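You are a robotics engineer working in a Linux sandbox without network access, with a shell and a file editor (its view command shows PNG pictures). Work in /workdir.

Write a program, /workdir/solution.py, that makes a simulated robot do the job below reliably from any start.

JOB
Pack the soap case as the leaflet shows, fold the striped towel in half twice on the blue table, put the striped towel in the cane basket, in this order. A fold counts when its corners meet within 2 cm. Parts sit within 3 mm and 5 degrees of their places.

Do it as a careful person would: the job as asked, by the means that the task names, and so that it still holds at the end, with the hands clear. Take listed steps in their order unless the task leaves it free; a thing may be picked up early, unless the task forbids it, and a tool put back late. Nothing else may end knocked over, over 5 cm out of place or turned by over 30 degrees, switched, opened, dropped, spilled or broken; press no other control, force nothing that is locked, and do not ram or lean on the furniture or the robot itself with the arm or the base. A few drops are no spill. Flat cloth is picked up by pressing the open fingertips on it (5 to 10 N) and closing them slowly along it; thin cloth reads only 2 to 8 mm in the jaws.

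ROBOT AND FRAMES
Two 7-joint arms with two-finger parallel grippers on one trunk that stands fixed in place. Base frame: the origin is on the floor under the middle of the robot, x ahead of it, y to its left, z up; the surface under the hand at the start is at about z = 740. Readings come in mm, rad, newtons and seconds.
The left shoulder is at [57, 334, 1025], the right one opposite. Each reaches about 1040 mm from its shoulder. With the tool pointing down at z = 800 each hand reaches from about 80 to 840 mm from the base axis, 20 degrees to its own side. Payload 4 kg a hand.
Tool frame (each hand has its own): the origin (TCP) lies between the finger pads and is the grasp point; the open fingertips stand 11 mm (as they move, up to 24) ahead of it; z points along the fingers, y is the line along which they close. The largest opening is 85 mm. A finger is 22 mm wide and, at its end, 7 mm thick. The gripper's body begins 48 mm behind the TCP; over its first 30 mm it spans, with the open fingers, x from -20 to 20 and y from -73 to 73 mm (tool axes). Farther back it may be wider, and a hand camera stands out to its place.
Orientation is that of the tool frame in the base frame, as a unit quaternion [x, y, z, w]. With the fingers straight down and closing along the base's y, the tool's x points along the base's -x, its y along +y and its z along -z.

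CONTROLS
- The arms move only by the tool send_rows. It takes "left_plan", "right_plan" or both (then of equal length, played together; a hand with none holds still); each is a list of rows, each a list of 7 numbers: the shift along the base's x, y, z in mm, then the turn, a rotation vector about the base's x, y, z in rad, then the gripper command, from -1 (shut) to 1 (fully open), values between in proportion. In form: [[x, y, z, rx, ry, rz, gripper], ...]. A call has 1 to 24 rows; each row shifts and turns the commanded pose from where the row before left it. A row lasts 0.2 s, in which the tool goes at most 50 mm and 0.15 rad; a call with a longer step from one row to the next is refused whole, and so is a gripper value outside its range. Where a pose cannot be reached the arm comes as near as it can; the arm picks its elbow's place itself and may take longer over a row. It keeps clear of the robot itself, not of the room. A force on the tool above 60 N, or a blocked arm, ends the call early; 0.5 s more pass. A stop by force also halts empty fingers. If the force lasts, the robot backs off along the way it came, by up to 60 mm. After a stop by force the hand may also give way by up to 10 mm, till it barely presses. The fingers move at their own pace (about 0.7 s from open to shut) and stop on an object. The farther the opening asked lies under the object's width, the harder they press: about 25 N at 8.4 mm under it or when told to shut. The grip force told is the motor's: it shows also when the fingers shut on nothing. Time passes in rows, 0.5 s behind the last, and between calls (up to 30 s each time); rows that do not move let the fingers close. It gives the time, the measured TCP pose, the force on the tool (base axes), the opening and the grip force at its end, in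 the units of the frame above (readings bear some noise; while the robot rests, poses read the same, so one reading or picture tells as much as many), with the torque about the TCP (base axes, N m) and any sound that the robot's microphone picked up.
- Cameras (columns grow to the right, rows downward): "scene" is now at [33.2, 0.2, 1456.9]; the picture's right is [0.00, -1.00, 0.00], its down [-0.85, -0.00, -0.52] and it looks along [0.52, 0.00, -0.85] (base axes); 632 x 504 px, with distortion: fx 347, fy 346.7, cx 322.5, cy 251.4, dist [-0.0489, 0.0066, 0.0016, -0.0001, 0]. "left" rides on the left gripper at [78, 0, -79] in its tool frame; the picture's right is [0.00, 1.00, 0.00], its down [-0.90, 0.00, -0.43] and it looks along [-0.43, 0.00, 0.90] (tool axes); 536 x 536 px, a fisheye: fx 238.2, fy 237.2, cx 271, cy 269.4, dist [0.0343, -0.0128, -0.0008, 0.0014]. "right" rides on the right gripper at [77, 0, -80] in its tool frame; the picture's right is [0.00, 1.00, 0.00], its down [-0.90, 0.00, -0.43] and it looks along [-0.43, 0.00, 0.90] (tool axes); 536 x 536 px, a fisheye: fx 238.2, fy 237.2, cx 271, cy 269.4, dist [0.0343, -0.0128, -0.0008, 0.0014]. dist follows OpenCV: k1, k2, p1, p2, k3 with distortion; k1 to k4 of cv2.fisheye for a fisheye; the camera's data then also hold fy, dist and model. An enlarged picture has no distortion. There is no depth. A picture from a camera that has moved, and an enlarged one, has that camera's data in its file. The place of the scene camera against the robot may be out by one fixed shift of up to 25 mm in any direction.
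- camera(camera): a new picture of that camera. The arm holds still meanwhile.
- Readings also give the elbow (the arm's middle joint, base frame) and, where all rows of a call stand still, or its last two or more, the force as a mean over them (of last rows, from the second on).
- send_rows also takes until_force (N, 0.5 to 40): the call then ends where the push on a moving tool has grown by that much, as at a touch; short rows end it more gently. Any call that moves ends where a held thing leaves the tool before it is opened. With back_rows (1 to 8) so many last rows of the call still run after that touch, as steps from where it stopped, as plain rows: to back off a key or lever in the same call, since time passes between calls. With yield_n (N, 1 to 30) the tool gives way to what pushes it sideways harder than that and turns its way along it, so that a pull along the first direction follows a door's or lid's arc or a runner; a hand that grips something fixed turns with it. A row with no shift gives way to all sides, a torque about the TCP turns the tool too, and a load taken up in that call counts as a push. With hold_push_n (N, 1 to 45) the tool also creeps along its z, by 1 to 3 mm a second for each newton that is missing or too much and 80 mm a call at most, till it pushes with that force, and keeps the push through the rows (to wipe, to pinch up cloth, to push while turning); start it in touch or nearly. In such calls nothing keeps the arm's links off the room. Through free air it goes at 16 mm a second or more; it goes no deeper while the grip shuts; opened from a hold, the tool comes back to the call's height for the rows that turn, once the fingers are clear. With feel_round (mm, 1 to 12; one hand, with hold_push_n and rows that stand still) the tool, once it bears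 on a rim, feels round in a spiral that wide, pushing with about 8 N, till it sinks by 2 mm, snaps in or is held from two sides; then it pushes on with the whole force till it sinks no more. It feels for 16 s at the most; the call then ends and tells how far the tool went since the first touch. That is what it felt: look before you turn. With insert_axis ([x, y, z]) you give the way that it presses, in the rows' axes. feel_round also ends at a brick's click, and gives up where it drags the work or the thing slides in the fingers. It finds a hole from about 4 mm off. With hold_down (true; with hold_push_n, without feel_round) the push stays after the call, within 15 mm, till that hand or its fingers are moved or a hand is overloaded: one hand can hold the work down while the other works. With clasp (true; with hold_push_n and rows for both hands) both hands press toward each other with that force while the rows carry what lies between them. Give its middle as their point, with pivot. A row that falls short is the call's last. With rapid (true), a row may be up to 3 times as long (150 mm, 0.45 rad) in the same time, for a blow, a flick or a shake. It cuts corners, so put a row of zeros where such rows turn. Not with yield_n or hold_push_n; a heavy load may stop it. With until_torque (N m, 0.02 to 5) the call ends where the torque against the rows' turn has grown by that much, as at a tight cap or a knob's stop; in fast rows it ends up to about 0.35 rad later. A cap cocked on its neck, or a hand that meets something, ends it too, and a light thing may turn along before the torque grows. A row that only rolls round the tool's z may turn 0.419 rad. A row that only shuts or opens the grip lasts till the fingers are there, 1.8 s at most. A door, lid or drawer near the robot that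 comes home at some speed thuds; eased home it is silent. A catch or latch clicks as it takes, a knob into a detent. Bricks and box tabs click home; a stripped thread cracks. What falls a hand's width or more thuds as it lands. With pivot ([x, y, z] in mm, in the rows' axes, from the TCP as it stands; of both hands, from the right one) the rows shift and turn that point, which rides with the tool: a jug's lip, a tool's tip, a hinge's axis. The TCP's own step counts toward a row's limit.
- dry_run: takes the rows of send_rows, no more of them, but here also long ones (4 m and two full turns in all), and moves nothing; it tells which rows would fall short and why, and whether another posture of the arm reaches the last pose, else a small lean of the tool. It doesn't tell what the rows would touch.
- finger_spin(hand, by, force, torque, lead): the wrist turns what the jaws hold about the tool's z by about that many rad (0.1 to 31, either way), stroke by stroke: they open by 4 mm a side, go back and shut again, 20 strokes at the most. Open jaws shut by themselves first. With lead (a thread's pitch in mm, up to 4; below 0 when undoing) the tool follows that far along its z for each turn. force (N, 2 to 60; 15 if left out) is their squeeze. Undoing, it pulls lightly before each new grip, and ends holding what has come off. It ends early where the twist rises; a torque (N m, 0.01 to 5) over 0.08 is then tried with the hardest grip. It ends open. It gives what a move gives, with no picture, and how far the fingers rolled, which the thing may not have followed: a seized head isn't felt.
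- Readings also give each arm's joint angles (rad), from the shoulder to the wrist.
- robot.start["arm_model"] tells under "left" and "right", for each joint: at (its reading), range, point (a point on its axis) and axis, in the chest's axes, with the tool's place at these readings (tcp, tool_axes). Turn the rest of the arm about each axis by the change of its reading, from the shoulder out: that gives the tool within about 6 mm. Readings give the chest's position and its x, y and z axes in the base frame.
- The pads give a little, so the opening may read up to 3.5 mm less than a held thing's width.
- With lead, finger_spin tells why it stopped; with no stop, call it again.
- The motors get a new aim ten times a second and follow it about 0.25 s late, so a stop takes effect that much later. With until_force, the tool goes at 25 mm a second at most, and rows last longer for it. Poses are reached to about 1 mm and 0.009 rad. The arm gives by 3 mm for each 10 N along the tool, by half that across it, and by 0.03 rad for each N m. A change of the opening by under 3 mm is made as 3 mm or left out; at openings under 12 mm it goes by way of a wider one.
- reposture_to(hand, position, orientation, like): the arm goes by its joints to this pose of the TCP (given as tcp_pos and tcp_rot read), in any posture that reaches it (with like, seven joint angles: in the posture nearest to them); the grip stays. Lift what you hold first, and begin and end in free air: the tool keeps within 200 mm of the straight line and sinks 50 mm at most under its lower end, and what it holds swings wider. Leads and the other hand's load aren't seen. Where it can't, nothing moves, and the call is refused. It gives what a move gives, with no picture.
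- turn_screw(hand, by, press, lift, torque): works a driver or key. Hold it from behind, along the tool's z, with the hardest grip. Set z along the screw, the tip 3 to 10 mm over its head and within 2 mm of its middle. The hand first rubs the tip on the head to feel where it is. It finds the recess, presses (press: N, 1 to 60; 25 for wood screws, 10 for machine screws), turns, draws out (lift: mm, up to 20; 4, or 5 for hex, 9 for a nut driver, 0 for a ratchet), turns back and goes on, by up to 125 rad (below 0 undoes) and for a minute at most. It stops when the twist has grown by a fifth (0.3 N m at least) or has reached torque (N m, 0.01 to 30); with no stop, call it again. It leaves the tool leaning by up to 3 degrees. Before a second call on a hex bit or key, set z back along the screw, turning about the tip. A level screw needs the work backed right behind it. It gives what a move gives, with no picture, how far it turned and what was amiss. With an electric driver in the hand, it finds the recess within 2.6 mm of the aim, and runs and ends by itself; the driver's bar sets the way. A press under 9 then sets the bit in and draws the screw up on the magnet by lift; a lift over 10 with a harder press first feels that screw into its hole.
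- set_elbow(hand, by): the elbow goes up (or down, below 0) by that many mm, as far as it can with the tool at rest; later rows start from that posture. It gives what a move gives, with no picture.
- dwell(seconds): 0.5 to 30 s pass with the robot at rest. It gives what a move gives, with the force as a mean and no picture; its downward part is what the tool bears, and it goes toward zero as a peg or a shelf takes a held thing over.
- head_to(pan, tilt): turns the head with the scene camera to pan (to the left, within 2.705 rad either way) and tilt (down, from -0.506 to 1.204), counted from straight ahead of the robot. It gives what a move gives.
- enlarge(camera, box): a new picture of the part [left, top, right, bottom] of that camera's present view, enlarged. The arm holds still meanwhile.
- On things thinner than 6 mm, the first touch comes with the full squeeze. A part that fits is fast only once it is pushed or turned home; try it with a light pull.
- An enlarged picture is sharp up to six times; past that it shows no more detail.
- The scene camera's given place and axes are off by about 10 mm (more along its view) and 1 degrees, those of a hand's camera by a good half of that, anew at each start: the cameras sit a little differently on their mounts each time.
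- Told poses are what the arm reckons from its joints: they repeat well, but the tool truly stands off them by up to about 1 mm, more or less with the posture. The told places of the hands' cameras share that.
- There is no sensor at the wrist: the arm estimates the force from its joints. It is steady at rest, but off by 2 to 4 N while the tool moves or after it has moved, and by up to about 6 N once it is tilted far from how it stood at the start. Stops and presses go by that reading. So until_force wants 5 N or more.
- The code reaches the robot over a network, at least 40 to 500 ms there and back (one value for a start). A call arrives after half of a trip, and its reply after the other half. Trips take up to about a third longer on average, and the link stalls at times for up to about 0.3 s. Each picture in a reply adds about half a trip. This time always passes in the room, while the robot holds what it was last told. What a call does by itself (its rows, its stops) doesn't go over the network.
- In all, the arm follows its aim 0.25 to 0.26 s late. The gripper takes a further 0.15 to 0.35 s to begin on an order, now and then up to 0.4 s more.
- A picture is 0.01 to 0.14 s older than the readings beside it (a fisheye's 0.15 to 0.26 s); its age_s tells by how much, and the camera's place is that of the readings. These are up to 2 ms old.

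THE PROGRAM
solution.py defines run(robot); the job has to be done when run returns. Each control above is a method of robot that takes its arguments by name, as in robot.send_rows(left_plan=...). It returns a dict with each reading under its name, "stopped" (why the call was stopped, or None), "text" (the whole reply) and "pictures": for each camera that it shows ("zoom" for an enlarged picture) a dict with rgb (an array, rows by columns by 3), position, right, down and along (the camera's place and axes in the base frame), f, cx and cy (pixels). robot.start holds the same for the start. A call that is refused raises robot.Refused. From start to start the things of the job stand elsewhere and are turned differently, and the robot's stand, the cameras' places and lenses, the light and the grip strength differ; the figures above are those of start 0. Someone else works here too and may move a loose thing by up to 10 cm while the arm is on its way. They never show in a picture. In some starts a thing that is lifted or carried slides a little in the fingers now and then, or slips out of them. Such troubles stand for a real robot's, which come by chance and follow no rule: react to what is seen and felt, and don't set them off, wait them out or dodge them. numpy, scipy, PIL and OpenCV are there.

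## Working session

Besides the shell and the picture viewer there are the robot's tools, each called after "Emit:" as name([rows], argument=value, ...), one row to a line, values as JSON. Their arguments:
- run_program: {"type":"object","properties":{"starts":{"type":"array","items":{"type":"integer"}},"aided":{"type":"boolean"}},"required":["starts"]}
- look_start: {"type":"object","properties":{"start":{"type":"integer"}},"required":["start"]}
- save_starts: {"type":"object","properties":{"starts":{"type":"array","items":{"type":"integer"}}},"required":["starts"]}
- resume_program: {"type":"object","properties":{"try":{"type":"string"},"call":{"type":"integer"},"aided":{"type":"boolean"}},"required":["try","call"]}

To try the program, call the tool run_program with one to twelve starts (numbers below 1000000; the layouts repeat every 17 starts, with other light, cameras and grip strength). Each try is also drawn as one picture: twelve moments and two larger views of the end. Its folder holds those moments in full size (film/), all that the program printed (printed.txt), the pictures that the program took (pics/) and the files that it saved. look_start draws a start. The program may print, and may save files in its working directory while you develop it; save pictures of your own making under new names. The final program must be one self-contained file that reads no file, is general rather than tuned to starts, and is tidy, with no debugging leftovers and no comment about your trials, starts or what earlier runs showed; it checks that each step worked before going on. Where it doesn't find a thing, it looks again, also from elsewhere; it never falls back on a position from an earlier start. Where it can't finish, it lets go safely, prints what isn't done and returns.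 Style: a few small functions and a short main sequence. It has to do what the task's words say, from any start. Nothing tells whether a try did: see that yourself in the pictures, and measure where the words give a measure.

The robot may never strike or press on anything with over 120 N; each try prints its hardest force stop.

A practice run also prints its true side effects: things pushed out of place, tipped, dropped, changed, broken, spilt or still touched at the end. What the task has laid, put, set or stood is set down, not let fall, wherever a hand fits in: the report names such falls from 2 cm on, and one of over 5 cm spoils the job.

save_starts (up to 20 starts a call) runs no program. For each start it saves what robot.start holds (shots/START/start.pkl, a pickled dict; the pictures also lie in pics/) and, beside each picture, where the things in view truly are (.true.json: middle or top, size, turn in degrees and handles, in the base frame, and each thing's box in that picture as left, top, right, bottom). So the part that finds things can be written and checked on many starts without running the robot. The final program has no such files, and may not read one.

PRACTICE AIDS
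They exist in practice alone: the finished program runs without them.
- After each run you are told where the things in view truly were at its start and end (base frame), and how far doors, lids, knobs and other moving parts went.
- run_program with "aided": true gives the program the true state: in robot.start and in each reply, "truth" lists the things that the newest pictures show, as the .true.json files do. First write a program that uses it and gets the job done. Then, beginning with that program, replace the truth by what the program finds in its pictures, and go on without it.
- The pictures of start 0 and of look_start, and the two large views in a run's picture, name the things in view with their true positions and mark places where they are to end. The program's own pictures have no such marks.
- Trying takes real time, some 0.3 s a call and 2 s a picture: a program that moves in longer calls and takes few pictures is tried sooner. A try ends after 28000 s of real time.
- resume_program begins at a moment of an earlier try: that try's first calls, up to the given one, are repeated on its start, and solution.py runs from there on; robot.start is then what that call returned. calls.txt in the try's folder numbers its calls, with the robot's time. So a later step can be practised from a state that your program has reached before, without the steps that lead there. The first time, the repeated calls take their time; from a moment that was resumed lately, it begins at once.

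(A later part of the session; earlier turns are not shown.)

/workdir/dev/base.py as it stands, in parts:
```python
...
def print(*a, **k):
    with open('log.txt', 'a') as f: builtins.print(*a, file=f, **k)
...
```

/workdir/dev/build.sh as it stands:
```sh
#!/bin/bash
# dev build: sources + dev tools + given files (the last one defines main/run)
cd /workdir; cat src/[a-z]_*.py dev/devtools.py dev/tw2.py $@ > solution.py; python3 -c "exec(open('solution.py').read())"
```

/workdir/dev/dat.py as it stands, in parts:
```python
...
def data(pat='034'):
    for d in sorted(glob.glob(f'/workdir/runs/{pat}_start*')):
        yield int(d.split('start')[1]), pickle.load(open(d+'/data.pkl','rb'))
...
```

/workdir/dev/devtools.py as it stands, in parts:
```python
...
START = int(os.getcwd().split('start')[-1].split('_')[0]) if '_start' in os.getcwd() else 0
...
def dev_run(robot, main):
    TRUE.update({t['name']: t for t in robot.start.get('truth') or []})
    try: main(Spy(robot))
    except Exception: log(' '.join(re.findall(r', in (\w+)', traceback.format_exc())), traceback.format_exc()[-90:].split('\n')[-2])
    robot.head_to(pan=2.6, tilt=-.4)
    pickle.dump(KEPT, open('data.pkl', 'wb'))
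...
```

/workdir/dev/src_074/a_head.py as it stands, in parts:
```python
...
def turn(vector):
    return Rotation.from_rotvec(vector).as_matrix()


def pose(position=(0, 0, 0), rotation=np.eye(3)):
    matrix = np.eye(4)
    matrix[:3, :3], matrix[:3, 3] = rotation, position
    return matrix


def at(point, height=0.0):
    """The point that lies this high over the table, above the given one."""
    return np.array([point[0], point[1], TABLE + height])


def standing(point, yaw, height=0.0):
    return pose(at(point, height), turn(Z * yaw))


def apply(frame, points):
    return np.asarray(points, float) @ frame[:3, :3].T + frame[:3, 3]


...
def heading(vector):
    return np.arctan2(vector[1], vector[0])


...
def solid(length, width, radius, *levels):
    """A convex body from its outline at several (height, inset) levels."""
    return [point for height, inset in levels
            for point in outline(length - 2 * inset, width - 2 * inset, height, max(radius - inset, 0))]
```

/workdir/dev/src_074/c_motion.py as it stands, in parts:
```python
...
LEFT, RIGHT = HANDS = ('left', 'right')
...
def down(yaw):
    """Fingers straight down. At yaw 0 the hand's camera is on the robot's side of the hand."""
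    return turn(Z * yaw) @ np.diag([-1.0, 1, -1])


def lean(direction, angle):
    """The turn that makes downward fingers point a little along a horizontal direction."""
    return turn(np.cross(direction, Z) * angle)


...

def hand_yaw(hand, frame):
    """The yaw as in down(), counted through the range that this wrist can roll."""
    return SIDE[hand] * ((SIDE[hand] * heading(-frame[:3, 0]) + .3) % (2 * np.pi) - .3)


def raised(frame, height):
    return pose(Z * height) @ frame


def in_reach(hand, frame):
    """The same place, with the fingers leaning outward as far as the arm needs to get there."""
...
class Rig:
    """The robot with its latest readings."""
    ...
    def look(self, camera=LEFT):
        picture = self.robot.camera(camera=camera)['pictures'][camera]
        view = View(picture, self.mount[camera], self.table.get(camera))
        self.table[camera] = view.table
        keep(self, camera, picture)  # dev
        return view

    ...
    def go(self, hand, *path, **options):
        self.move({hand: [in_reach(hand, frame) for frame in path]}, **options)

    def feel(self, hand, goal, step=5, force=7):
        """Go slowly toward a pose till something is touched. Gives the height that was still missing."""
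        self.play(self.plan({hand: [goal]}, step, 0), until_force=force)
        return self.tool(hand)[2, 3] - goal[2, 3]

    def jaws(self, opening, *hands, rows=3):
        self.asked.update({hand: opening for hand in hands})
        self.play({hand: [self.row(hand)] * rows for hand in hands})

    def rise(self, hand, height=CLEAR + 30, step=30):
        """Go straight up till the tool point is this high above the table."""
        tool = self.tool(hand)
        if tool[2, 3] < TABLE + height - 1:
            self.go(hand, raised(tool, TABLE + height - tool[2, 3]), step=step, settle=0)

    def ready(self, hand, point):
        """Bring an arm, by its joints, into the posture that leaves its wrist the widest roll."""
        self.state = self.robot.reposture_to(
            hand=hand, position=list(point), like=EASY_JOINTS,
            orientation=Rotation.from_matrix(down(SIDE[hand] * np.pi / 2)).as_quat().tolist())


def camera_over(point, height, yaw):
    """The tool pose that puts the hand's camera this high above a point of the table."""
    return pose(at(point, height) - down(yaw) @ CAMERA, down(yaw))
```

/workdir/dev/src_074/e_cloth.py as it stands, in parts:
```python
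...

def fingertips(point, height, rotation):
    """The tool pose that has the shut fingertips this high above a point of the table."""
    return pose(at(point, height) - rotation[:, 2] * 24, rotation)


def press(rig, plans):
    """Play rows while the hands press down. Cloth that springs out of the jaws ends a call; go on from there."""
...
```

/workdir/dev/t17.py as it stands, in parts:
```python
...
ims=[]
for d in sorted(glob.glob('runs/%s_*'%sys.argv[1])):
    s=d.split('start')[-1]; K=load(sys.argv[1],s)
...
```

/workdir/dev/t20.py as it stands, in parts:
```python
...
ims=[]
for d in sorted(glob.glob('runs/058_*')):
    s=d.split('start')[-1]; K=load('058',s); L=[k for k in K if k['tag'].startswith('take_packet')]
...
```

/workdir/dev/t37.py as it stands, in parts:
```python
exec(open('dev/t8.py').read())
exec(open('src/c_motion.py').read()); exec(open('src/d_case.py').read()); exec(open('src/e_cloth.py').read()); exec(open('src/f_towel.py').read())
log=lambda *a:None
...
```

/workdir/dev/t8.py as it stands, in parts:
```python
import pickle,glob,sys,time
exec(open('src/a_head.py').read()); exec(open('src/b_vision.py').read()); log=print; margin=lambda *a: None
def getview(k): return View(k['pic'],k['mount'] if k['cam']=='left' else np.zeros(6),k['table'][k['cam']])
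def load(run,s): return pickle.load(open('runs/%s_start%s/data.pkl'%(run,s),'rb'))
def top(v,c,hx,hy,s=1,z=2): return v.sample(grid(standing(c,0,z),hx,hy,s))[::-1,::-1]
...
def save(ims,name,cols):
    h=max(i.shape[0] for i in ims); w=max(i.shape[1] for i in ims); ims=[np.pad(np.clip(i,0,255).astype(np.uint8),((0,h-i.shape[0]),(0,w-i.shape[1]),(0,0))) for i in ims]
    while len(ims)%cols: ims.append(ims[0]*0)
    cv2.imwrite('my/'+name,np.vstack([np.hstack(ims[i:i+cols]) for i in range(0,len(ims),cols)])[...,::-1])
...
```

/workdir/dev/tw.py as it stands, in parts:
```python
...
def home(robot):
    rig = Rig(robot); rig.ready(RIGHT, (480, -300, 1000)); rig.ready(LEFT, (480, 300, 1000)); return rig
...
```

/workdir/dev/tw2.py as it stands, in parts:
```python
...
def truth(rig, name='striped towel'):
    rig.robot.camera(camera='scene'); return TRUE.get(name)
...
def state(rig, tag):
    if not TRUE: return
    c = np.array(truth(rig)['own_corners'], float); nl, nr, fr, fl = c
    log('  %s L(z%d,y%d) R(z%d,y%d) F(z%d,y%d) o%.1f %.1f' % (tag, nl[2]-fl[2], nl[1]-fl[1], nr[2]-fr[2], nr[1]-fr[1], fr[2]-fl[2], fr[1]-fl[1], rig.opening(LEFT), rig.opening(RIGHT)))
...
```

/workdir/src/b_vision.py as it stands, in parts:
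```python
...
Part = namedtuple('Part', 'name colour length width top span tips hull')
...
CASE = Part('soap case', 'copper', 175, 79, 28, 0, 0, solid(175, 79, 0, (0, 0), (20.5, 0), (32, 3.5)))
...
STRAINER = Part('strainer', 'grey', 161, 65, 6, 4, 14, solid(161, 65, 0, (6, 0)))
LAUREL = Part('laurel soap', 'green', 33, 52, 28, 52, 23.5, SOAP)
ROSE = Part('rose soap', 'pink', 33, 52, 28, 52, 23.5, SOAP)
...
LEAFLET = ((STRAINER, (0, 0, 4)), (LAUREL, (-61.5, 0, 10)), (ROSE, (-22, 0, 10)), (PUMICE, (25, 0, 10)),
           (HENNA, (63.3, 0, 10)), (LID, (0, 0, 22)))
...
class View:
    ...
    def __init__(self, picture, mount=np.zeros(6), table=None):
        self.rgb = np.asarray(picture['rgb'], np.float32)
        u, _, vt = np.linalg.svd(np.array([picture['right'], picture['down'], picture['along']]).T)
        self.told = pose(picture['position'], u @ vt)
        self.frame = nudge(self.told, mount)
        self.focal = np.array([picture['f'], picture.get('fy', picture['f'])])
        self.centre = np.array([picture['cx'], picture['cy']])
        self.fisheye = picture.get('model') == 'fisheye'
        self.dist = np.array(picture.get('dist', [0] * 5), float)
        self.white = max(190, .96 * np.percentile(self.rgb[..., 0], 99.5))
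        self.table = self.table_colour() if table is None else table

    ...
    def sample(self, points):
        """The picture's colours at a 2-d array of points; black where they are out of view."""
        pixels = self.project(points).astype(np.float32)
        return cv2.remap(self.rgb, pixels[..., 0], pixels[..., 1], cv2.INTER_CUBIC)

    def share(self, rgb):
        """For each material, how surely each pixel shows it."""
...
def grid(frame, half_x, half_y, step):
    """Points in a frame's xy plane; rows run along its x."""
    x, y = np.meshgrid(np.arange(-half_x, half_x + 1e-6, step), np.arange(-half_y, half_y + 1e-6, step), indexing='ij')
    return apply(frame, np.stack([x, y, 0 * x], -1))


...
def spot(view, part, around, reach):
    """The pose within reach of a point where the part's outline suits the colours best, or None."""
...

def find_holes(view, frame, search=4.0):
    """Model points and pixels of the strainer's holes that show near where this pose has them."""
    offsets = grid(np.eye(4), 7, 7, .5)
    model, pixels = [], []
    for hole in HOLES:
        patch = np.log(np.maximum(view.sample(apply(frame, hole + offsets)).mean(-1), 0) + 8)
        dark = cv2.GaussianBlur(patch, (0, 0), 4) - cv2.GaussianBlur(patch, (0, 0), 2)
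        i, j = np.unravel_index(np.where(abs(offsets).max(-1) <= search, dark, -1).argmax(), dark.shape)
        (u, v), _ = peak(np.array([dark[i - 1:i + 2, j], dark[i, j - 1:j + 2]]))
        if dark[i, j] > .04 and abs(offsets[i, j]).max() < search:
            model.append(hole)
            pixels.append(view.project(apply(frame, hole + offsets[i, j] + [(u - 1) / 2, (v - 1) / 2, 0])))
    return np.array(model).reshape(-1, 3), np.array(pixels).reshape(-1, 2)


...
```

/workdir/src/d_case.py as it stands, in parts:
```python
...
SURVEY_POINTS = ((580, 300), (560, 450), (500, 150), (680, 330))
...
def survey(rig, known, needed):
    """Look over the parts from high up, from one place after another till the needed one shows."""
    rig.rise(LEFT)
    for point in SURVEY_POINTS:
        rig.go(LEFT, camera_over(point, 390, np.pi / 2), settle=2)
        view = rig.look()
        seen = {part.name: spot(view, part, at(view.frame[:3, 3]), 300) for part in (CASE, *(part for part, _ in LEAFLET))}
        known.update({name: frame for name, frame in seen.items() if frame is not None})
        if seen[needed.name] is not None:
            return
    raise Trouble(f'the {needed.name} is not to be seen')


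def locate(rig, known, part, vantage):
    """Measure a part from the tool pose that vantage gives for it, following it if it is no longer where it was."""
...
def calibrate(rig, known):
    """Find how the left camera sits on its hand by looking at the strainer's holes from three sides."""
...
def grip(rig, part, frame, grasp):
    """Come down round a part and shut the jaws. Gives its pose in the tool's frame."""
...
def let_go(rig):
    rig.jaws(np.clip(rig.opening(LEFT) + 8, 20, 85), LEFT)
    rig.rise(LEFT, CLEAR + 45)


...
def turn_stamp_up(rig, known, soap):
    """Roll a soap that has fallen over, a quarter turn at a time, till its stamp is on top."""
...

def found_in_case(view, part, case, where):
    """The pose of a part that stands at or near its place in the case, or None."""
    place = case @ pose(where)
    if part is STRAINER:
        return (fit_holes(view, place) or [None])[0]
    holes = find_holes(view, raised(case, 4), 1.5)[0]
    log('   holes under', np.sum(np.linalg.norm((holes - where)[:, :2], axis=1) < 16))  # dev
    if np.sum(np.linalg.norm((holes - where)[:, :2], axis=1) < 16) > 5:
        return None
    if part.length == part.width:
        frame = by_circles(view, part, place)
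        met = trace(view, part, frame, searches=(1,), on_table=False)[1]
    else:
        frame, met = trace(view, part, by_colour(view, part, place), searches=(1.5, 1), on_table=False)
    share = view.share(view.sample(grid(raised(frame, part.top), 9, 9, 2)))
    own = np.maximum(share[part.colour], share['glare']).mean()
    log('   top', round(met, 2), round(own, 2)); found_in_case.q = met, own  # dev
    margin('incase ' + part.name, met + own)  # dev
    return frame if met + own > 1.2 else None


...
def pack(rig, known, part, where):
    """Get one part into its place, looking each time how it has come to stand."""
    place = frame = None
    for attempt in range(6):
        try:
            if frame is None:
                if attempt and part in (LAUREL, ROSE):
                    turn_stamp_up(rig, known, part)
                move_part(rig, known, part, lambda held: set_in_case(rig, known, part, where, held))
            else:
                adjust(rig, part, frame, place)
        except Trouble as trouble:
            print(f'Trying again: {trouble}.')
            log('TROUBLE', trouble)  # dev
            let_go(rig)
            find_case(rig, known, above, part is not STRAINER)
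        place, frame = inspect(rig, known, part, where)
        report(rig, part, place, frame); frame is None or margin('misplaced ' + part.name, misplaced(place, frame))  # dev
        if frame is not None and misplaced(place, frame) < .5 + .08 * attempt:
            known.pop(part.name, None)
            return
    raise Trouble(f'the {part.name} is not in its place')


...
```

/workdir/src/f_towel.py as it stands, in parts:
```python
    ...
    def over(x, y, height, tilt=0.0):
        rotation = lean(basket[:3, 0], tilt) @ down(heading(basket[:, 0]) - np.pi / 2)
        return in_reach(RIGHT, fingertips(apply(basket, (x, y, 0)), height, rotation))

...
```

```bash
cd /workdir && cat > dev/t42.py <<'E'
exec(open('dev/t8.py').read())
exec(open('src/c_motion.py').read()); exec(open('src/d_case.py').read())
log=lambda *a:None
for w,tp in ((8,40),(12,40),(16,40)):
  ON_EDGE = Part('strainer on its edge', 'grey', 161, w, tp, 0, 0, solid(161, w, 0, (0, 0), (64, 0)))
  print('width',w)
  for r,s in (('080',5920),('057',4002)):
    K=load(r,s); out=[]
    for k in K:
        t=k['truth'].get('soap strainer')
        if k['cam']!='left' or not t: continue
        if t['tilt']<50 and not k['tag'].startswith('survey'): continue
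        v=getview(k); c=at(v.frame[:3,3]); hi=v.frame[2,3]>1100
        f=spot(v,ON_EDGE,c,300 if hi else 130); a=spot.score; g=spot(v,STRAINER,c,300 if hi else 130); b=spot.score
        out.append('%s%s t%d edge %.2f %s flat %.2f'%(k['tag'][:6],'H' if hi else 'L',t['tilt'],a,None if f is None else (f[:2,3]-t['centre'][:2]).round(),b))
    print('\n'.join(out[:9]))
E
python3 dev/t42.py
```

```text
width 8
surveyH t0 edge 0.91 [ 26. -50.] flat 1.29
surveyH t0 edge 0.90 [ 26. -53.] flat 1.28
side sL t103 edge 1.15 [-5. 13.] flat 0.75
surveyH t103 edge 0.90 [ 24. -48.] flat 0.75
surveyH t103 edge 0.85 [317. 207.] flat 0.77
surveyH t103 edge 1.12 [-0. 11.] flat 0.83
surveyH t103 edge 0.99 [-10.  -2.] flat 0.84
surveyH t0 edge 0.95 [338. -89.] flat 1.27
surveyH t0 edge 0.95 [332. -87.] flat 1.29
inspecL t103 edge 0.89 [-4.  2.] flat 0.75
locateL t103 edge 1.04 [3. 6.] flat 0.75
surveyH t103 edge 1.07 [6. 1.] flat 0.81
locateL t103 edge 0.80 [ -66. -385.] flat 0.86
locateL t103 edge 0.84 [ -68. -448.] flat 0.86
locateL t103 edge 0.96 [-2.  1.] flat 0.75
inspecL t103 edge 0.89 [-6. -1.] flat 0.82
width 12
surveyH t0 edge 0.92 [320.   6.] flat 1.29
surveyH t0 edge 0.92 [324.   5.] flat 1.28
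side sL t103 edge 0.95 [ 35. -59.] flat 0.75
surveyH t103 edge 0.91 [ 24. -50.] flat 0.75
surveyH t103 edge 0.87 [317. 207.] flat 0.77
surveyH t103 edge 0.98 [-0. 11.] flat 0.83
surveyH t103 edge 0.91 [-10.  -2.] flat 0.84
surveyH t0 edge 0.98 [338. -91.] flat 1.27
surveyH t0 edge 0.98 [332. -87.] flat 1.29
inspecL t103 edge 0.87 [-2.  2.] flat 0.75
locateL t103 edge 0.87 [3. 2.] flat 0.75
surveyH t103 edge 0.97 [320. -87.] flat 0.81
locateL t103 edge 0.80 [ -68. -383.] flat 0.86
locateL t103 edge 0.83 [ -70. -448.] flat 0.86
locateL t103 edge 0.92 [-2. -1.] flat 0.75
inspecL t103 edge 0.87 [-4. -1.] flat 0.82
width 16
surveyH t0 edge 0.95 [ 26. -54.] flat 1.29
surveyH t0 edge 0.95 [ 26. -57.] flat 1.28
side sL t103 edge 0.99 [ 35. -61.] flat 0.75
surveyH t103 edge 0.94 [ 24. -52.] flat 0.75
surveyH t103 edge 0.89 [319. 207.] flat 0.77
surveyH t103 edge 0.96 [ 18. -65.] flat 0.83
surveyH t103 edge 0.93 [ 34. -50.] flat 0.84
surveyH t0 edge 0.93 [340. -87.] flat 1.27
surveyH t0 edge 0.92 [332. -89.] flat 1.29
inspecL t103 edge 0.85 [-0.  2.] flat 0.75
locateL t103 edge 0.76 [5. 2.] flat 0.75
surveyH t103 edge 0.92 [320. -87.] flat 0.81
locateL t103 edge 0.78 [ -68. -383.] flat 0.86
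locateL t103 edge 0.82 [ -72. -448.] flat 0.86
locateL t103 edge 0.90 [2. 1.] flat 0.75
inspecL t103 edge 0.88 [0. 5.] flat 0.82
```

```bash
cd /workdir && cat > dev/t42.py <<'E'
exec(open('dev/t8.py').read())
exec(open('src/c_motion.py').read()); exec(open('src/d_case.py').read())
log=lambda *a:None
ON_EDGE = [Part('strainer', 'grey', 161, 20, 45, 0, 0, [(x, side * y, z) for x in (-80.5, 80.5) for y, z in ((-11, 0), (-17, 1), (-2, 65), (4, 63))]) for side in (1,-1)]
for r,s in (('080',5920),('057',4002)):
    K=load(r,s); out=[]
    for k in K:
        t=k['truth'].get('soap strainer')
        if k['cam']!='left' or not t or t['tilt']<50: continue
        v=getview(k); c=at(v.frame[:3,3]); hi=v.frame[2,3]>1100; T0=time.time(); R=[]
        for around,(i,part) in product(grid(standing(c,0),150,150,100).reshape(-1,3) if hi else [c],enumerate(ON_EDGE)):
            f=spot(v,part,around,50)
            if f is not None: R.append((round(float(spot.score),2),i,(f[:2,3]-t['centre'][:2]).round().astype(int).tolist()))
        R.sort(reverse=True); near=[x for x in R if max(map(abs,x[2]))<25][:2]; far=[x for x in R if max(map(abs,x[2]))>=25][:1]
        out.append('%s %s cam%s near %s far %s %.1fs'%(k['tag'][:6],'H' if hi else 'L',(c[:2]-t['centre'][:2]).round(),near,far,time.time()-T0))
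        if len(out)>6: break
    print('\n'.join(out))
E
python3 dev/t42.py
```

```text
side s L cam[ 3. -3.] near [] far [(0.96, 0, [31, -53])] 0.7s
survey H cam[ 46. 148.] near [] far [(0.9, 0, [22, -48])] 10.8s
survey H cam[ 27. 299.] near [] far [(0.82, 1, [87, 371])] 10.3s
survey H cam[-34.  -1.] near [(0.98, 1, [-2, 7])] far [(0.99, 1, [12, -75])] 9.8s
survey H cam[146. 180.] near [(0.76, 0, [-4, 4])] far [(0.85, 0, [328, 200])] 10.3s
inspec L cam[102.  -6.] near [] far [] 0.7s
locate L cam[ 57. -28.] near [(0.78, 0, [7, 22])] far [] 0.7s
survey H cam[ 84. -57.] near [(1.05, 1, [12, 1])] far [(0.82, 1, [16, 43])] 11.1s
locate L cam[  46. -395.] near [] far [] 0.7s
locate L cam[  38. -388.] near [] far [] 0.7s
locate L cam[102.   1.] near [] far [] 0.7s
inspec L cam[102.   3.] near [] far [] 0.7s
```

```bash
cd /workdir && python3 - <<'E'
exec(open('dev/t8.py').read())
ims=[];sh=[]
for r,s in (('080',5920),('057',4002)):
    n=0
    for k in load(r,s):
        t=k['truth'].get('soap strainer')
        if k['cam']!='left' or not t or t['tilt']<50: continue
        v=getview(k); im=top(v,at(t['centre']),100,100,1,58); ims.append(im); sh.append(np.repeat(v.share(im)['grey'][...,None]*255,3,2)); n+=1
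        if n==(4 if s==5920 else 3): break
save(ims+sh,'a1.png',7)
E
```

```text
(no output)
```

View /workdir/my/a1.png

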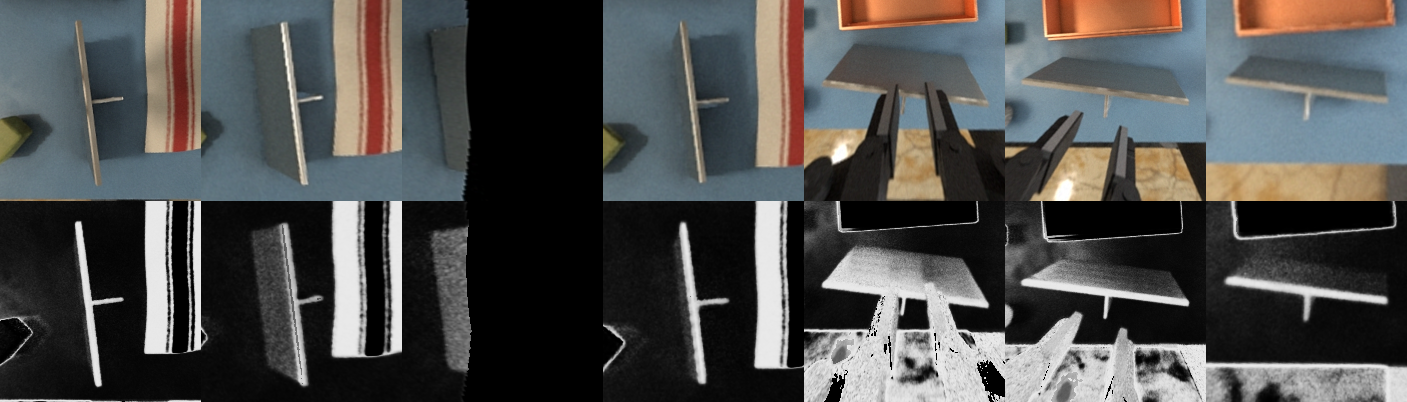

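```bash
cd /workdir && python3 - <<'E'
def sub(f,a,b):
    s=open(f).read(); assert s.count(a)==1,(f,a,s.count(a)); open(f,'w').write(s.replace(a,b))
sub('src/b_vision.py','''def find_holes(view''','''def strainer_on_edge(view):
    """The frame of the T that the strainer shows when it stands on its edge, with y along its handle, or None."""
    points = grid(standing(view.frame[:3, 3], 0, 58), 260, 260, 2)
    share = view.share(view.sample(points))
    grey, best = np.maximum(share['grey'], share['glare']), (.45, None)
    for yaw in np.arange(0, 2 * np.pi, .04):
        x, y, _ = np.moveaxis(grid(pose(rotation=turn(-Z * yaw)), 80, 80, 2), -1, 0)
        masks = (abs(x) < 76) & (abs(y) < 2), (abs(x) < 1.6) & (abs(y - 19) < 10), (abs(abs(x) - 18) < 11) & (abs(y - 19) < 10)
        plate, handle, beside = (cv2.filter2D(grey, -1, np.float32(mask / mask.sum())) for mask in masks)
        score = np.minimum(plate, handle) - beside
        if score.max() > best[0]:
            best = score.max(), standing(points.reshape(-1, 3)[score.argmax()], yaw)
    strainer_on_edge.score = best[0]; best[1] is None or log('   T %.2f' % best[0], best[1][:2, 3])  # dev
    return best[1]


def find_holes(view''')
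D='src/d_case.py'
sub(D,'''def found_in_case(''','''def lay_strainer_flat(rig, known):
    """If the strainer stands on its edge, draw it by its handle out of the way of its fall and push it over."""
    def astride(*steps):
        rotation = down(1 + (heading(frame[:, 1]) - 1) % np.pi)
        rig.go(LEFT, *(fingertips(apply(frame, (0, y, 0)), height, rotation) for y, height in steps), step=15)

    rig.asked[LEFT] = 40
    rig.rise(LEFT)
    for point in SURVEY_POINTS[:3]:
        rig.go(LEFT, camera_over(point, 390, np.pi / 2), settle=2)
        frame = strainer_on_edge(rig.look())
        if frame is not None:
            astride((24, 110), (24, 38))
            rig.jaws(0, LEFT)
            astride((64, 39))
            rig.jaws(40, LEFT)
            astride((64, 48), (15, 48), (15, 110))
            known.pop(STRAINER.name, None)
            return


def found_in_case(''')
sub(D,'''                if attempt and part in (LAUREL, ROSE):
                    turn_stamp_up(rig, known, part)
''','''                if attempt and part is STRAINER:
                    lay_strainer_flat(rig, known)
                if attempt and part in (LAUREL, ROSE):
                    turn_stamp_up(rig, known, part)
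''')
ft='''def fingertips(point, height, rotation):
    """The tool pose that has the shut fingertips this high above a point of the table."""
    return pose(at(point, height) - rotation[:, 2] * 24, rotation)


'''
sub('src/e_cloth.py',ft,'')
sub('src/c_motion.py','def hand_yaw(',ft+'def hand_yaw(')
E
cat > dev/t42.py <<'E'
exec(open('dev/t8.py').read().replace("exec(open('src/b_vision.py').read())","exec(open('src/b_vision.py').read().replace('(.45, None)','(.05, None)'))"))
log=lambda *a:None
pos=[];neg=[]
for d in ['runs/080_start5920','runs/057_start4002']+glob.glob('runs/060_*')+glob.glob('runs/081_*')+glob.glob('runs/058_*'):
    for k in pickle.load(open(d+'/data.pkl','rb')):
        t=k['truth'].get('soap strainer')
        if k['cam']!='left' or not t or k['pic']['position'][2]<1100: continue
        T0=time.time(); f=strainer_on_edge(getview(k)); s=round(float(strainer_on_edge.score),2)
        if t['tilt']>50: pos.append((s,(f[:2,3]-t['centre'][:2]).round().tolist(),round(heading(f[:,1]),2)))
        else: neg.append(s)
print(pos,sorted(neg)[-10:],len(neg),time.time()-T0)
E
python3 dev/t42.py
```

```text
[(0.65, [-2.0, 8.0], np.float64(-1.43)), (0.5, [-111.0, 377.0], np.float64(-1.71)), (0.69, [-2.0, 13.0], np.float64(-1.47)), (0.71, [406.0, 238.0], np.float64(-1.59)), (0.75, [12.0, -3.0], np.float64(3.01))] [0.71, 0.71, 0.71, 0.72, 0.72, 0.73, 0.74, 0.79, 0.81, 0.88] 72 2.3115880489349365
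```

```bash
cd /workdir && cat >> dev/t42.py <<'E'
ims=[]
for d in glob.glob('runs/060_*')+glob.glob('runs/081_*')+['runs/080_start5920']:
    for k in pickle.load(open(d+'/data.pkl','rb')):
        if k['cam']!='left' or k['pic']['position'][2]<1100 or len(ims)>=20: continue
        v=getview(k); f=strainer_on_edge(v)
        if strainer_on_edge.score>.55: ims.append(v.sample(grid(f,90,50,1.3)).transpose(1,0,2))
save(ims,'a1.png',7)
E
sed -i 's/^for d in \[.runs\/080_start5920.,.runs\/057_start4002.\]+/for d in [] and /; s/^print(pos/0 and print(pos/' dev/t42.py; python3 dev/t42.py
```

```text
(no output)
```

View /workdir/my/a1.png

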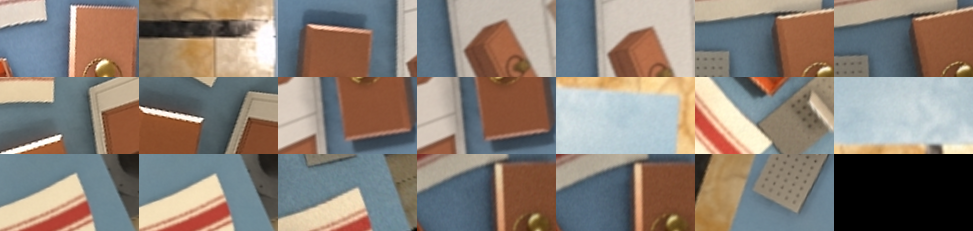

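```bash
cd /workdir && python3 - <<'E'
import re
s=open('src/b_vision.py').read()
a=s.index("    grey, best = np.maximum(share['grey'], share['glare']), (.45, None)"); b=s.index("        if score.max() > best[0]:")
s=s[:a]+'''    metal, table, best = np.maximum(share['grey'], share['glare']), share['table'], (.45, None)
    patches = ((metal, (-40, 0), (36, 2)), (metal, (40, 0), (36, 2)), (metal, (0, 19), (1.6, 10)),
               (table, (-18, 20), (11, 10)), (table, (18, 20), (11, 10)), (table, (-88, 0), (4, 4)), (table, (88, 0), (4, 4)))
    for yaw in np.arange(0, 2 * np.pi, .04):
        local, score = grid(pose(rotation=turn(-Z * yaw)), 92, 92, 2)[..., :2], 1
        for material, middle, half in patches:
            mask = np.float32(np.all(abs(local - middle) < half, -1))
            score = np.minimum(score, cv2.filter2D(material, -1, mask / mask.sum()))
'''+s[b:]
open('src/b_vision.py','w').write(s)
E
cat > dev/t42.py <<'E'
exec(open('dev/t8.py').read().replace("exec(open('src/b_vision.py').read())","exec(open('src/b_vision.py').read().replace('(.45, None)','(.001, None)'))"))
log=lambda *a:None
from multiprocessing import Pool
def one(d):
    pos=[];neg=[]
    for k in pickle.load(open(d+'/data.pkl','rb')):
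        t=k['truth'].get('soap strainer')
        if k['cam']!='left' or not t or k['pic']['position'][2]<1100: continue
        f=strainer_on_edge(getview(k)); s=round(float(strainer_on_edge.score),2)
        if t['tilt']>50: pos.append((s,(f[:2,3]-t['centre'][:2]).round().tolist(),round(float(heading(f[:,1])),2)))
        else: neg.append((s,d[5:]))
    return pos,neg
cv2.setNumThreads(0); T0=time.time()
R=Pool(4).map(one,['runs/080_start5920','runs/057_start4002']+sum((glob.glob('runs/%s_*'%r) for r in sys.argv[1:]),[]))
neg=sum((r[1] for r in R),[]); print(sum((r[0] for r in R),[]),sorted(neg)[-6:],len(neg),time.time()-T0)
E
python3 dev/t42.py 060 081 058 050
```

```text
[(0.7, [-2.0, 8.0], -1.43), (0.47, [275.0, 197.0], -1.51), (0.73, [-2.0, 9.0], -1.43), (0.68, [2.0, 10.0], -1.47), (0.8, [12.0, -3.0], 3.01)] [(0.85, '050_start3066'), (0.85, '050_start3066'), (0.85, '050_start3066'), (0.85, '058_start4255'), (0.86, '060_start4498'), (0.87, '050_start3066')] 130 220.90304160118103
```

```bash
cd /workdir && python3 - <<'E'
s=open('src/b_vision.py').read()
s=s.replace("metal, table, best = np.maximum(share['grey'], share['glare']), share['table'], (.45, None)","metal, table, best = share['grey'], share['table'], (.45, None)")
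open('src/b_vision.py','w').write(s)
E
python3 dev/t42.py 060 081 058 050
```

```text
[(0.68, [306.0, 182.0], 1.57), (0.47, [275.0, 197.0], -1.51), (0.73, [-2.0, 9.0], -1.43), (0.62, [406.0, 280.0], 1.57), (0.72, [12.0, -3.0], 3.01)] [(0.63, '081_start5940'), (0.64, '050_start3065'), (0.64, '050_start3066'), (0.64, '050_start3067'), (0.64, '060_start4494'), (0.65, '060_start4493')] 130 253.76875925064087
```

```bash
cd /workdir && cat > dev/t43.py <<'E'
exec(open('dev/t8.py').read())
log=lambda *a:None
ims=[]
for r,s in (('080',5920),('081',5940),('050',3065),('050',3067),('060',4494),('060',4493)):
    for k in load(r,s):
        if k['cam']!='left' or k['pic']['position'][2]<1100 or not k['tag'].startswith('survey'): continue
        v=getview(k); f=strainer_on_edge(v)
        if f is not None: im=v.sample(grid(f,110,50,1.2)).transpose(1,0,2); ims.append(np.vstack([im,np.repeat(v.share(im)['grey'][...,None]*255,3,2)]))
save(ims[:14],'a1.png',7)
E
python3 dev/t43.py
```

```text
(no output)
```

View /workdir/my/a1.png

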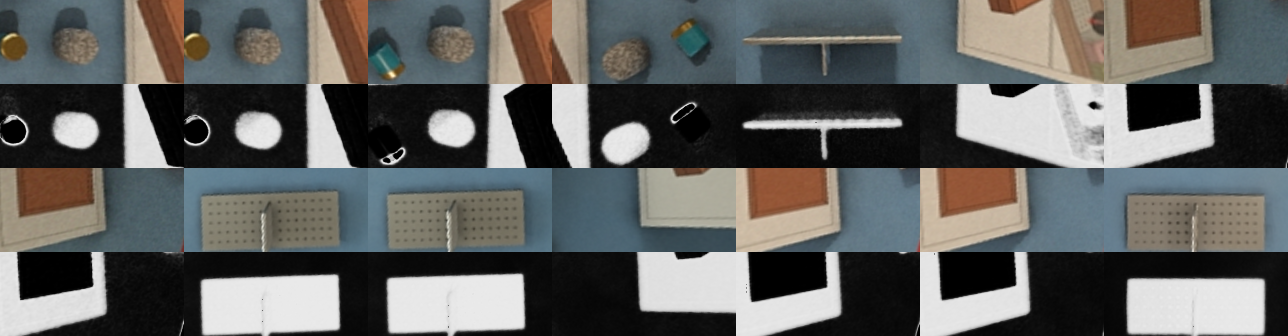

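```bash
cd /workdir && python3 - <<'E'
s=open('src/b_vision.py').read()
a=s.index("    points = grid(standing(view.frame[:3, 3], 0, 58)"); b=s.index("        if score.max() > best[0]:")
s=s[:a]+'''    points = grid(standing(view.frame[:3, 3], 0, 58), 250, 250, 2)
    share = view.share(view.sample(points))
    metal, table, best = np.maximum(share['grey'], share['glare'] - share['table']), share['table'], (.5, None)
    patches = [(metal, (0, 22), (1.6, 8)), (1 - metal, (0, -46), (60, 4))]
    for side in (1, -1):
        patches += [(metal, (20 * side, 0), (20, 2)), (metal, (58 * side, 0), (18, 2)), (table, (18 * side, 20), (11, 10))]
    for yaw in np.arange(0, 2 * np.pi, .04):
        local, score = grid(pose(rotation=turn(-Z * yaw)), 80, 80, 2)[..., :2], 1
        for material, middle, half in patches:
            mask = np.float32(np.all(abs(local - middle) < half, -1))
            score = np.minimum(score, cv2.filter2D(material, -1, mask / mask.sum(), borderType=cv2.BORDER_CONSTANT))
'''+s[b:]
open('src/b_vision.py','w').write(s)
s=open('src/d_case.py').read()
s=s.replace("if attempt and part is STRAINER:","if attempt > 1 and part is STRAINER:").replace("for point in SURVEY_POINTS[:3]:","for point in SURVEY_POINTS:")
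open('src/d_case.py','w').write(s)
E
sed -i 's/(.45, None)/(.5, None)/' dev/t42.py; python3 dev/t42.py 060 081 058 050
```

```text
[(0.62, [-2.0, 8.0], -1.43), (0.47, [-133.0, 229.0], -0.07), (0.74, [-2.0, 9.0], -1.43), (0.63, [2.0, 10.0], -1.43), (0.73, [12.0, -3.0], 3.01)] [(0.63, '060_start4490'), (0.63, '060_start4490'), (0.63, '060_start4494'), (0.63, '060_start4494'), (0.66, '050_start3062'), (0.66, '050_start3062')] 130 355.9272286891937
```

```bash
cd /workdir && sed -i "s/for r,s in .*/for r,s in (('050',3062),('060',4490),('060',4494),('081',5940),('080',5920)):/; s/grid(f,110,50,1.2)/grid(raised(f,58),110,60,1.2)/; s/^log=/exec(open('src\/c_motion.py').read()); log=/" dev/t43.py && python3 dev/t43.py
```

```text
(no output)
```

View /workdir/my/a1.png

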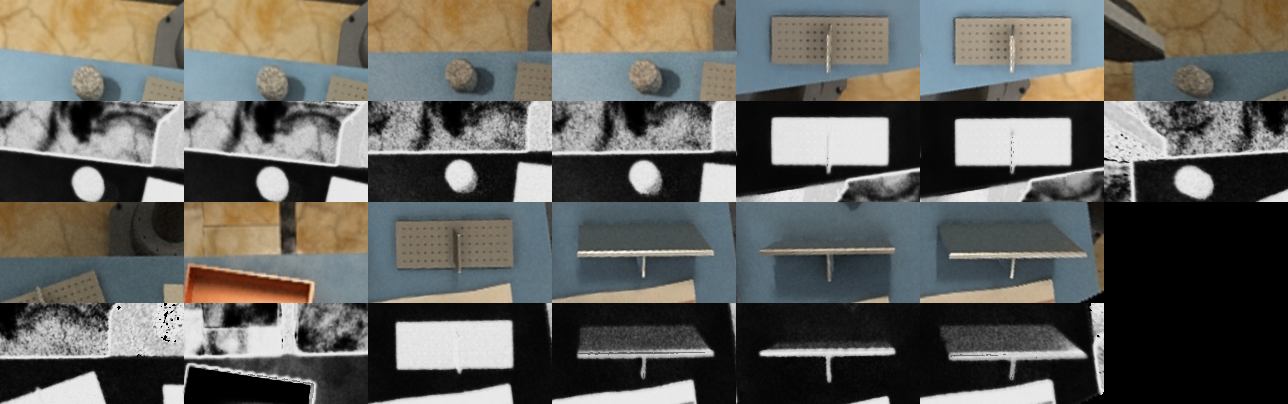

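```bash
cd /workdir && python3 - <<'E'
s=open('src/b_vision.py').read()
a=s.index("    patches = [(metal, (0, 22)"); b=s.index("    for yaw in np.arange(0, 2 * np.pi, .04)")
s=s[:a]+'''    patches = [(metal, (0, 20), (1.6, 9))]
    for side in (1, -1):
        patches += [(metal, (40 * side, 0), (36, 2)), (table, (18 * side, 20), (11, 10)), (table, (40 * side, -22), (36, 14))]
'''+s[b:]
open('src/b_vision.py','w').write(s)
E
python3 dev/t42.py 060 081 058 050
```

```text
[(0.63, [-2.0, 10.0], -1.43), (0.3, [247.0, 201.0], 1.05), (0.73, [-2.0, 9.0], -1.43), (0.63, [2.0, 10.0], -1.43), (0.73, [12.0, -3.0], 3.01)] [(0.51, '060_start4499'), (0.52, '050_start3066'), (0.52, '050_start3066'), (0.52, '050_start3066'), (0.52, '050_start3066'), (0.53, '050_start3066')] 130 318.01987981796265
```

```bash
cd /workdir && diff -q solution.py dev/final_074.py; diff -r dev/src_074 src | grep -c '^[<>]'; grep -n -A20 "^def strainer_on_edge" src/b_vision.py
```

```text
131
235:def strainer_on_edge(view):
236-    """The frame of the T that the strainer shows when it stands on its edge, with y along its handle, or None."""
237-    points = grid(standing(view.frame[:3, 3], 0, 58), 250, 250, 2)
238-    share = view.share(view.sample(points))
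239-    metal, table, best = np.maximum(share['grey'], share['glare'] - share['table']), share['table'], (.5, None)
240-    patches = [(metal, (0, 20), (1.6, 9))]
241-    for side in (1, -1):
242-        patches += [(metal, (40 * side, 0), (36, 2)), (table, (18 * side, 20), (11, 10)), (table, (40 * side, -22), (36, 14))]
243-    for yaw in np.arange(0, 2 * np.pi, .04):
244-        local, score = grid(pose(rotation=turn(-Z * yaw)), 80, 80, 2)[..., :2], 1
245-        for material, middle, half in patches:
246-            mask = np.float32(np.all(abs(local - middle) < half, -1))
247-            score = np.minimum(score, cv2.filter2D(material, -1, mask / mask.sum(), borderType=cv2.BORDER_CONSTANT))
248-        if score.max() > best[0]:
249-            best = score.max(), standing(points.reshape(-1, 3)[score.argmax()], yaw)
250-    strainer_on_edge.score = best[0]; best[1] is None or log('   T %.2f' % best[0], best[1][:2, 3])  # dev
251-    return best[1]
252-
253-
254-def find_holes(view, frame, search=4.0):
255-    """Model points and pixels of the strainer's holes that show near where this pose has them."""
```

```bash
cd /workdir && sed -i "239s/(.5, None)/(.57, None)/" src/b_vision.py && cat > dev/m18.py <<'E'
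def stand_on_edge(rig, known):
    frame, _ = locate(rig, known, STRAINER, above); home = frame.copy()
    yaw = 1.6 + (heading(frame[:, 1]) - 1.6) % np.pi
    tips = at(frame[:3, 3], 26); R = in_reach(LEFT, pose(at(tips, 45), lean(down(yaw)[:, 0], -.5) @ down(yaw)))[:3, :3]
    grasp = pose(tips - R[:, 2] * 24, R); grip(rig, STRAINER, frame, grasp)
    def gap(c):
        pts = grid(standing(c[0], c[1]), 50, 90, 10).reshape(-1, 3); g = [60]
        for o in (CASE, *(p for p, _ in LEAFLET)):
            if o is not STRAINER and o.name in known:
                l = abs(apply(np.linalg.inv(known[o.name]), pts)); g.append(np.maximum(l[:, 0] - o.length / 2, l[:, 1] - o.width / 2).min())
        return min(g)
    edge_y = TRUE['blue table']['top'][1] + 600 if 'blue table' in TRUE else 480
    p, a = max(product(grid(standing((590, 340), 0), 110, min(110, edge_y - 400), 15).reshape(-1, 3), (1.2, 1.7, 2.1)), key=gap)
    P = lambda pitch, h: fingertips(p, h, lean(down(a)[:, 0], pitch) @ down(a))
    rig.go(LEFT, raised(grasp, 70), P(0, 110), P(1.0, 100), P(1.0, 60), step=25); rig.feel(LEFT, P(1.0, 20), step=3); let_go(rig)
    rig.go(LEFT, camera_over(p, 390, np.pi / 2), settle=2); f = strainer_on_edge(rig.look()); t = TRUE['soap strainer']
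    log('SETUP', t['centre'], t['tilt'], 'gap %.0f' % gap((p, a)))
    if f is not None and START % 3:
        y0 = 1 + (heading(f[:, 1]) - 1) % np.pi; g = fingertips(apply(f, (0, 24, 0)), 32, down(y0)); rig.asked[LEFT] = 40
        rig.go(LEFT, raised(g, 80), g, step=20); rig.jaws(0, LEFT)
        goals = [standing(home[:3, 3] + X * 15, heading(home[:, 0]) + k * np.pi) for k in (0, 1)]
        goal = goals[int(np.argmax([(1, -1)[START % 3 - 1] * q[0, 1] for q in goals]))] @ np.linalg.inv(f) @ g
        rig.go(LEFT, raised(g, 60), raised(goal, 60), raised(goal, 12), step=20); rig.feel(LEFT, raised(goal, -3)); let_go(rig)
        t = truth(rig, 'soap strainer'); log('SETUP2', t['centre'], t['tilt'])
    known[STRAINER.name] = home
def main(robot):
    rig = Rig(robot); known = {}
    rig.ready(RIGHT, (420, -380, 1040)); rig.ready(LEFT, (520, 340, 1040))
    calibrate(rig, known); survey(rig, known, CASE)
    stand_on_edge(rig, known); log('GO', rig.state['time'])
    pack(rig, known, *LEAFLET[0]); log('PACKED', rig.state['time'])
def run(robot): dev_run(robot, main)
E
dev/build.sh dev/m18.py
```

```text
(no output)
```

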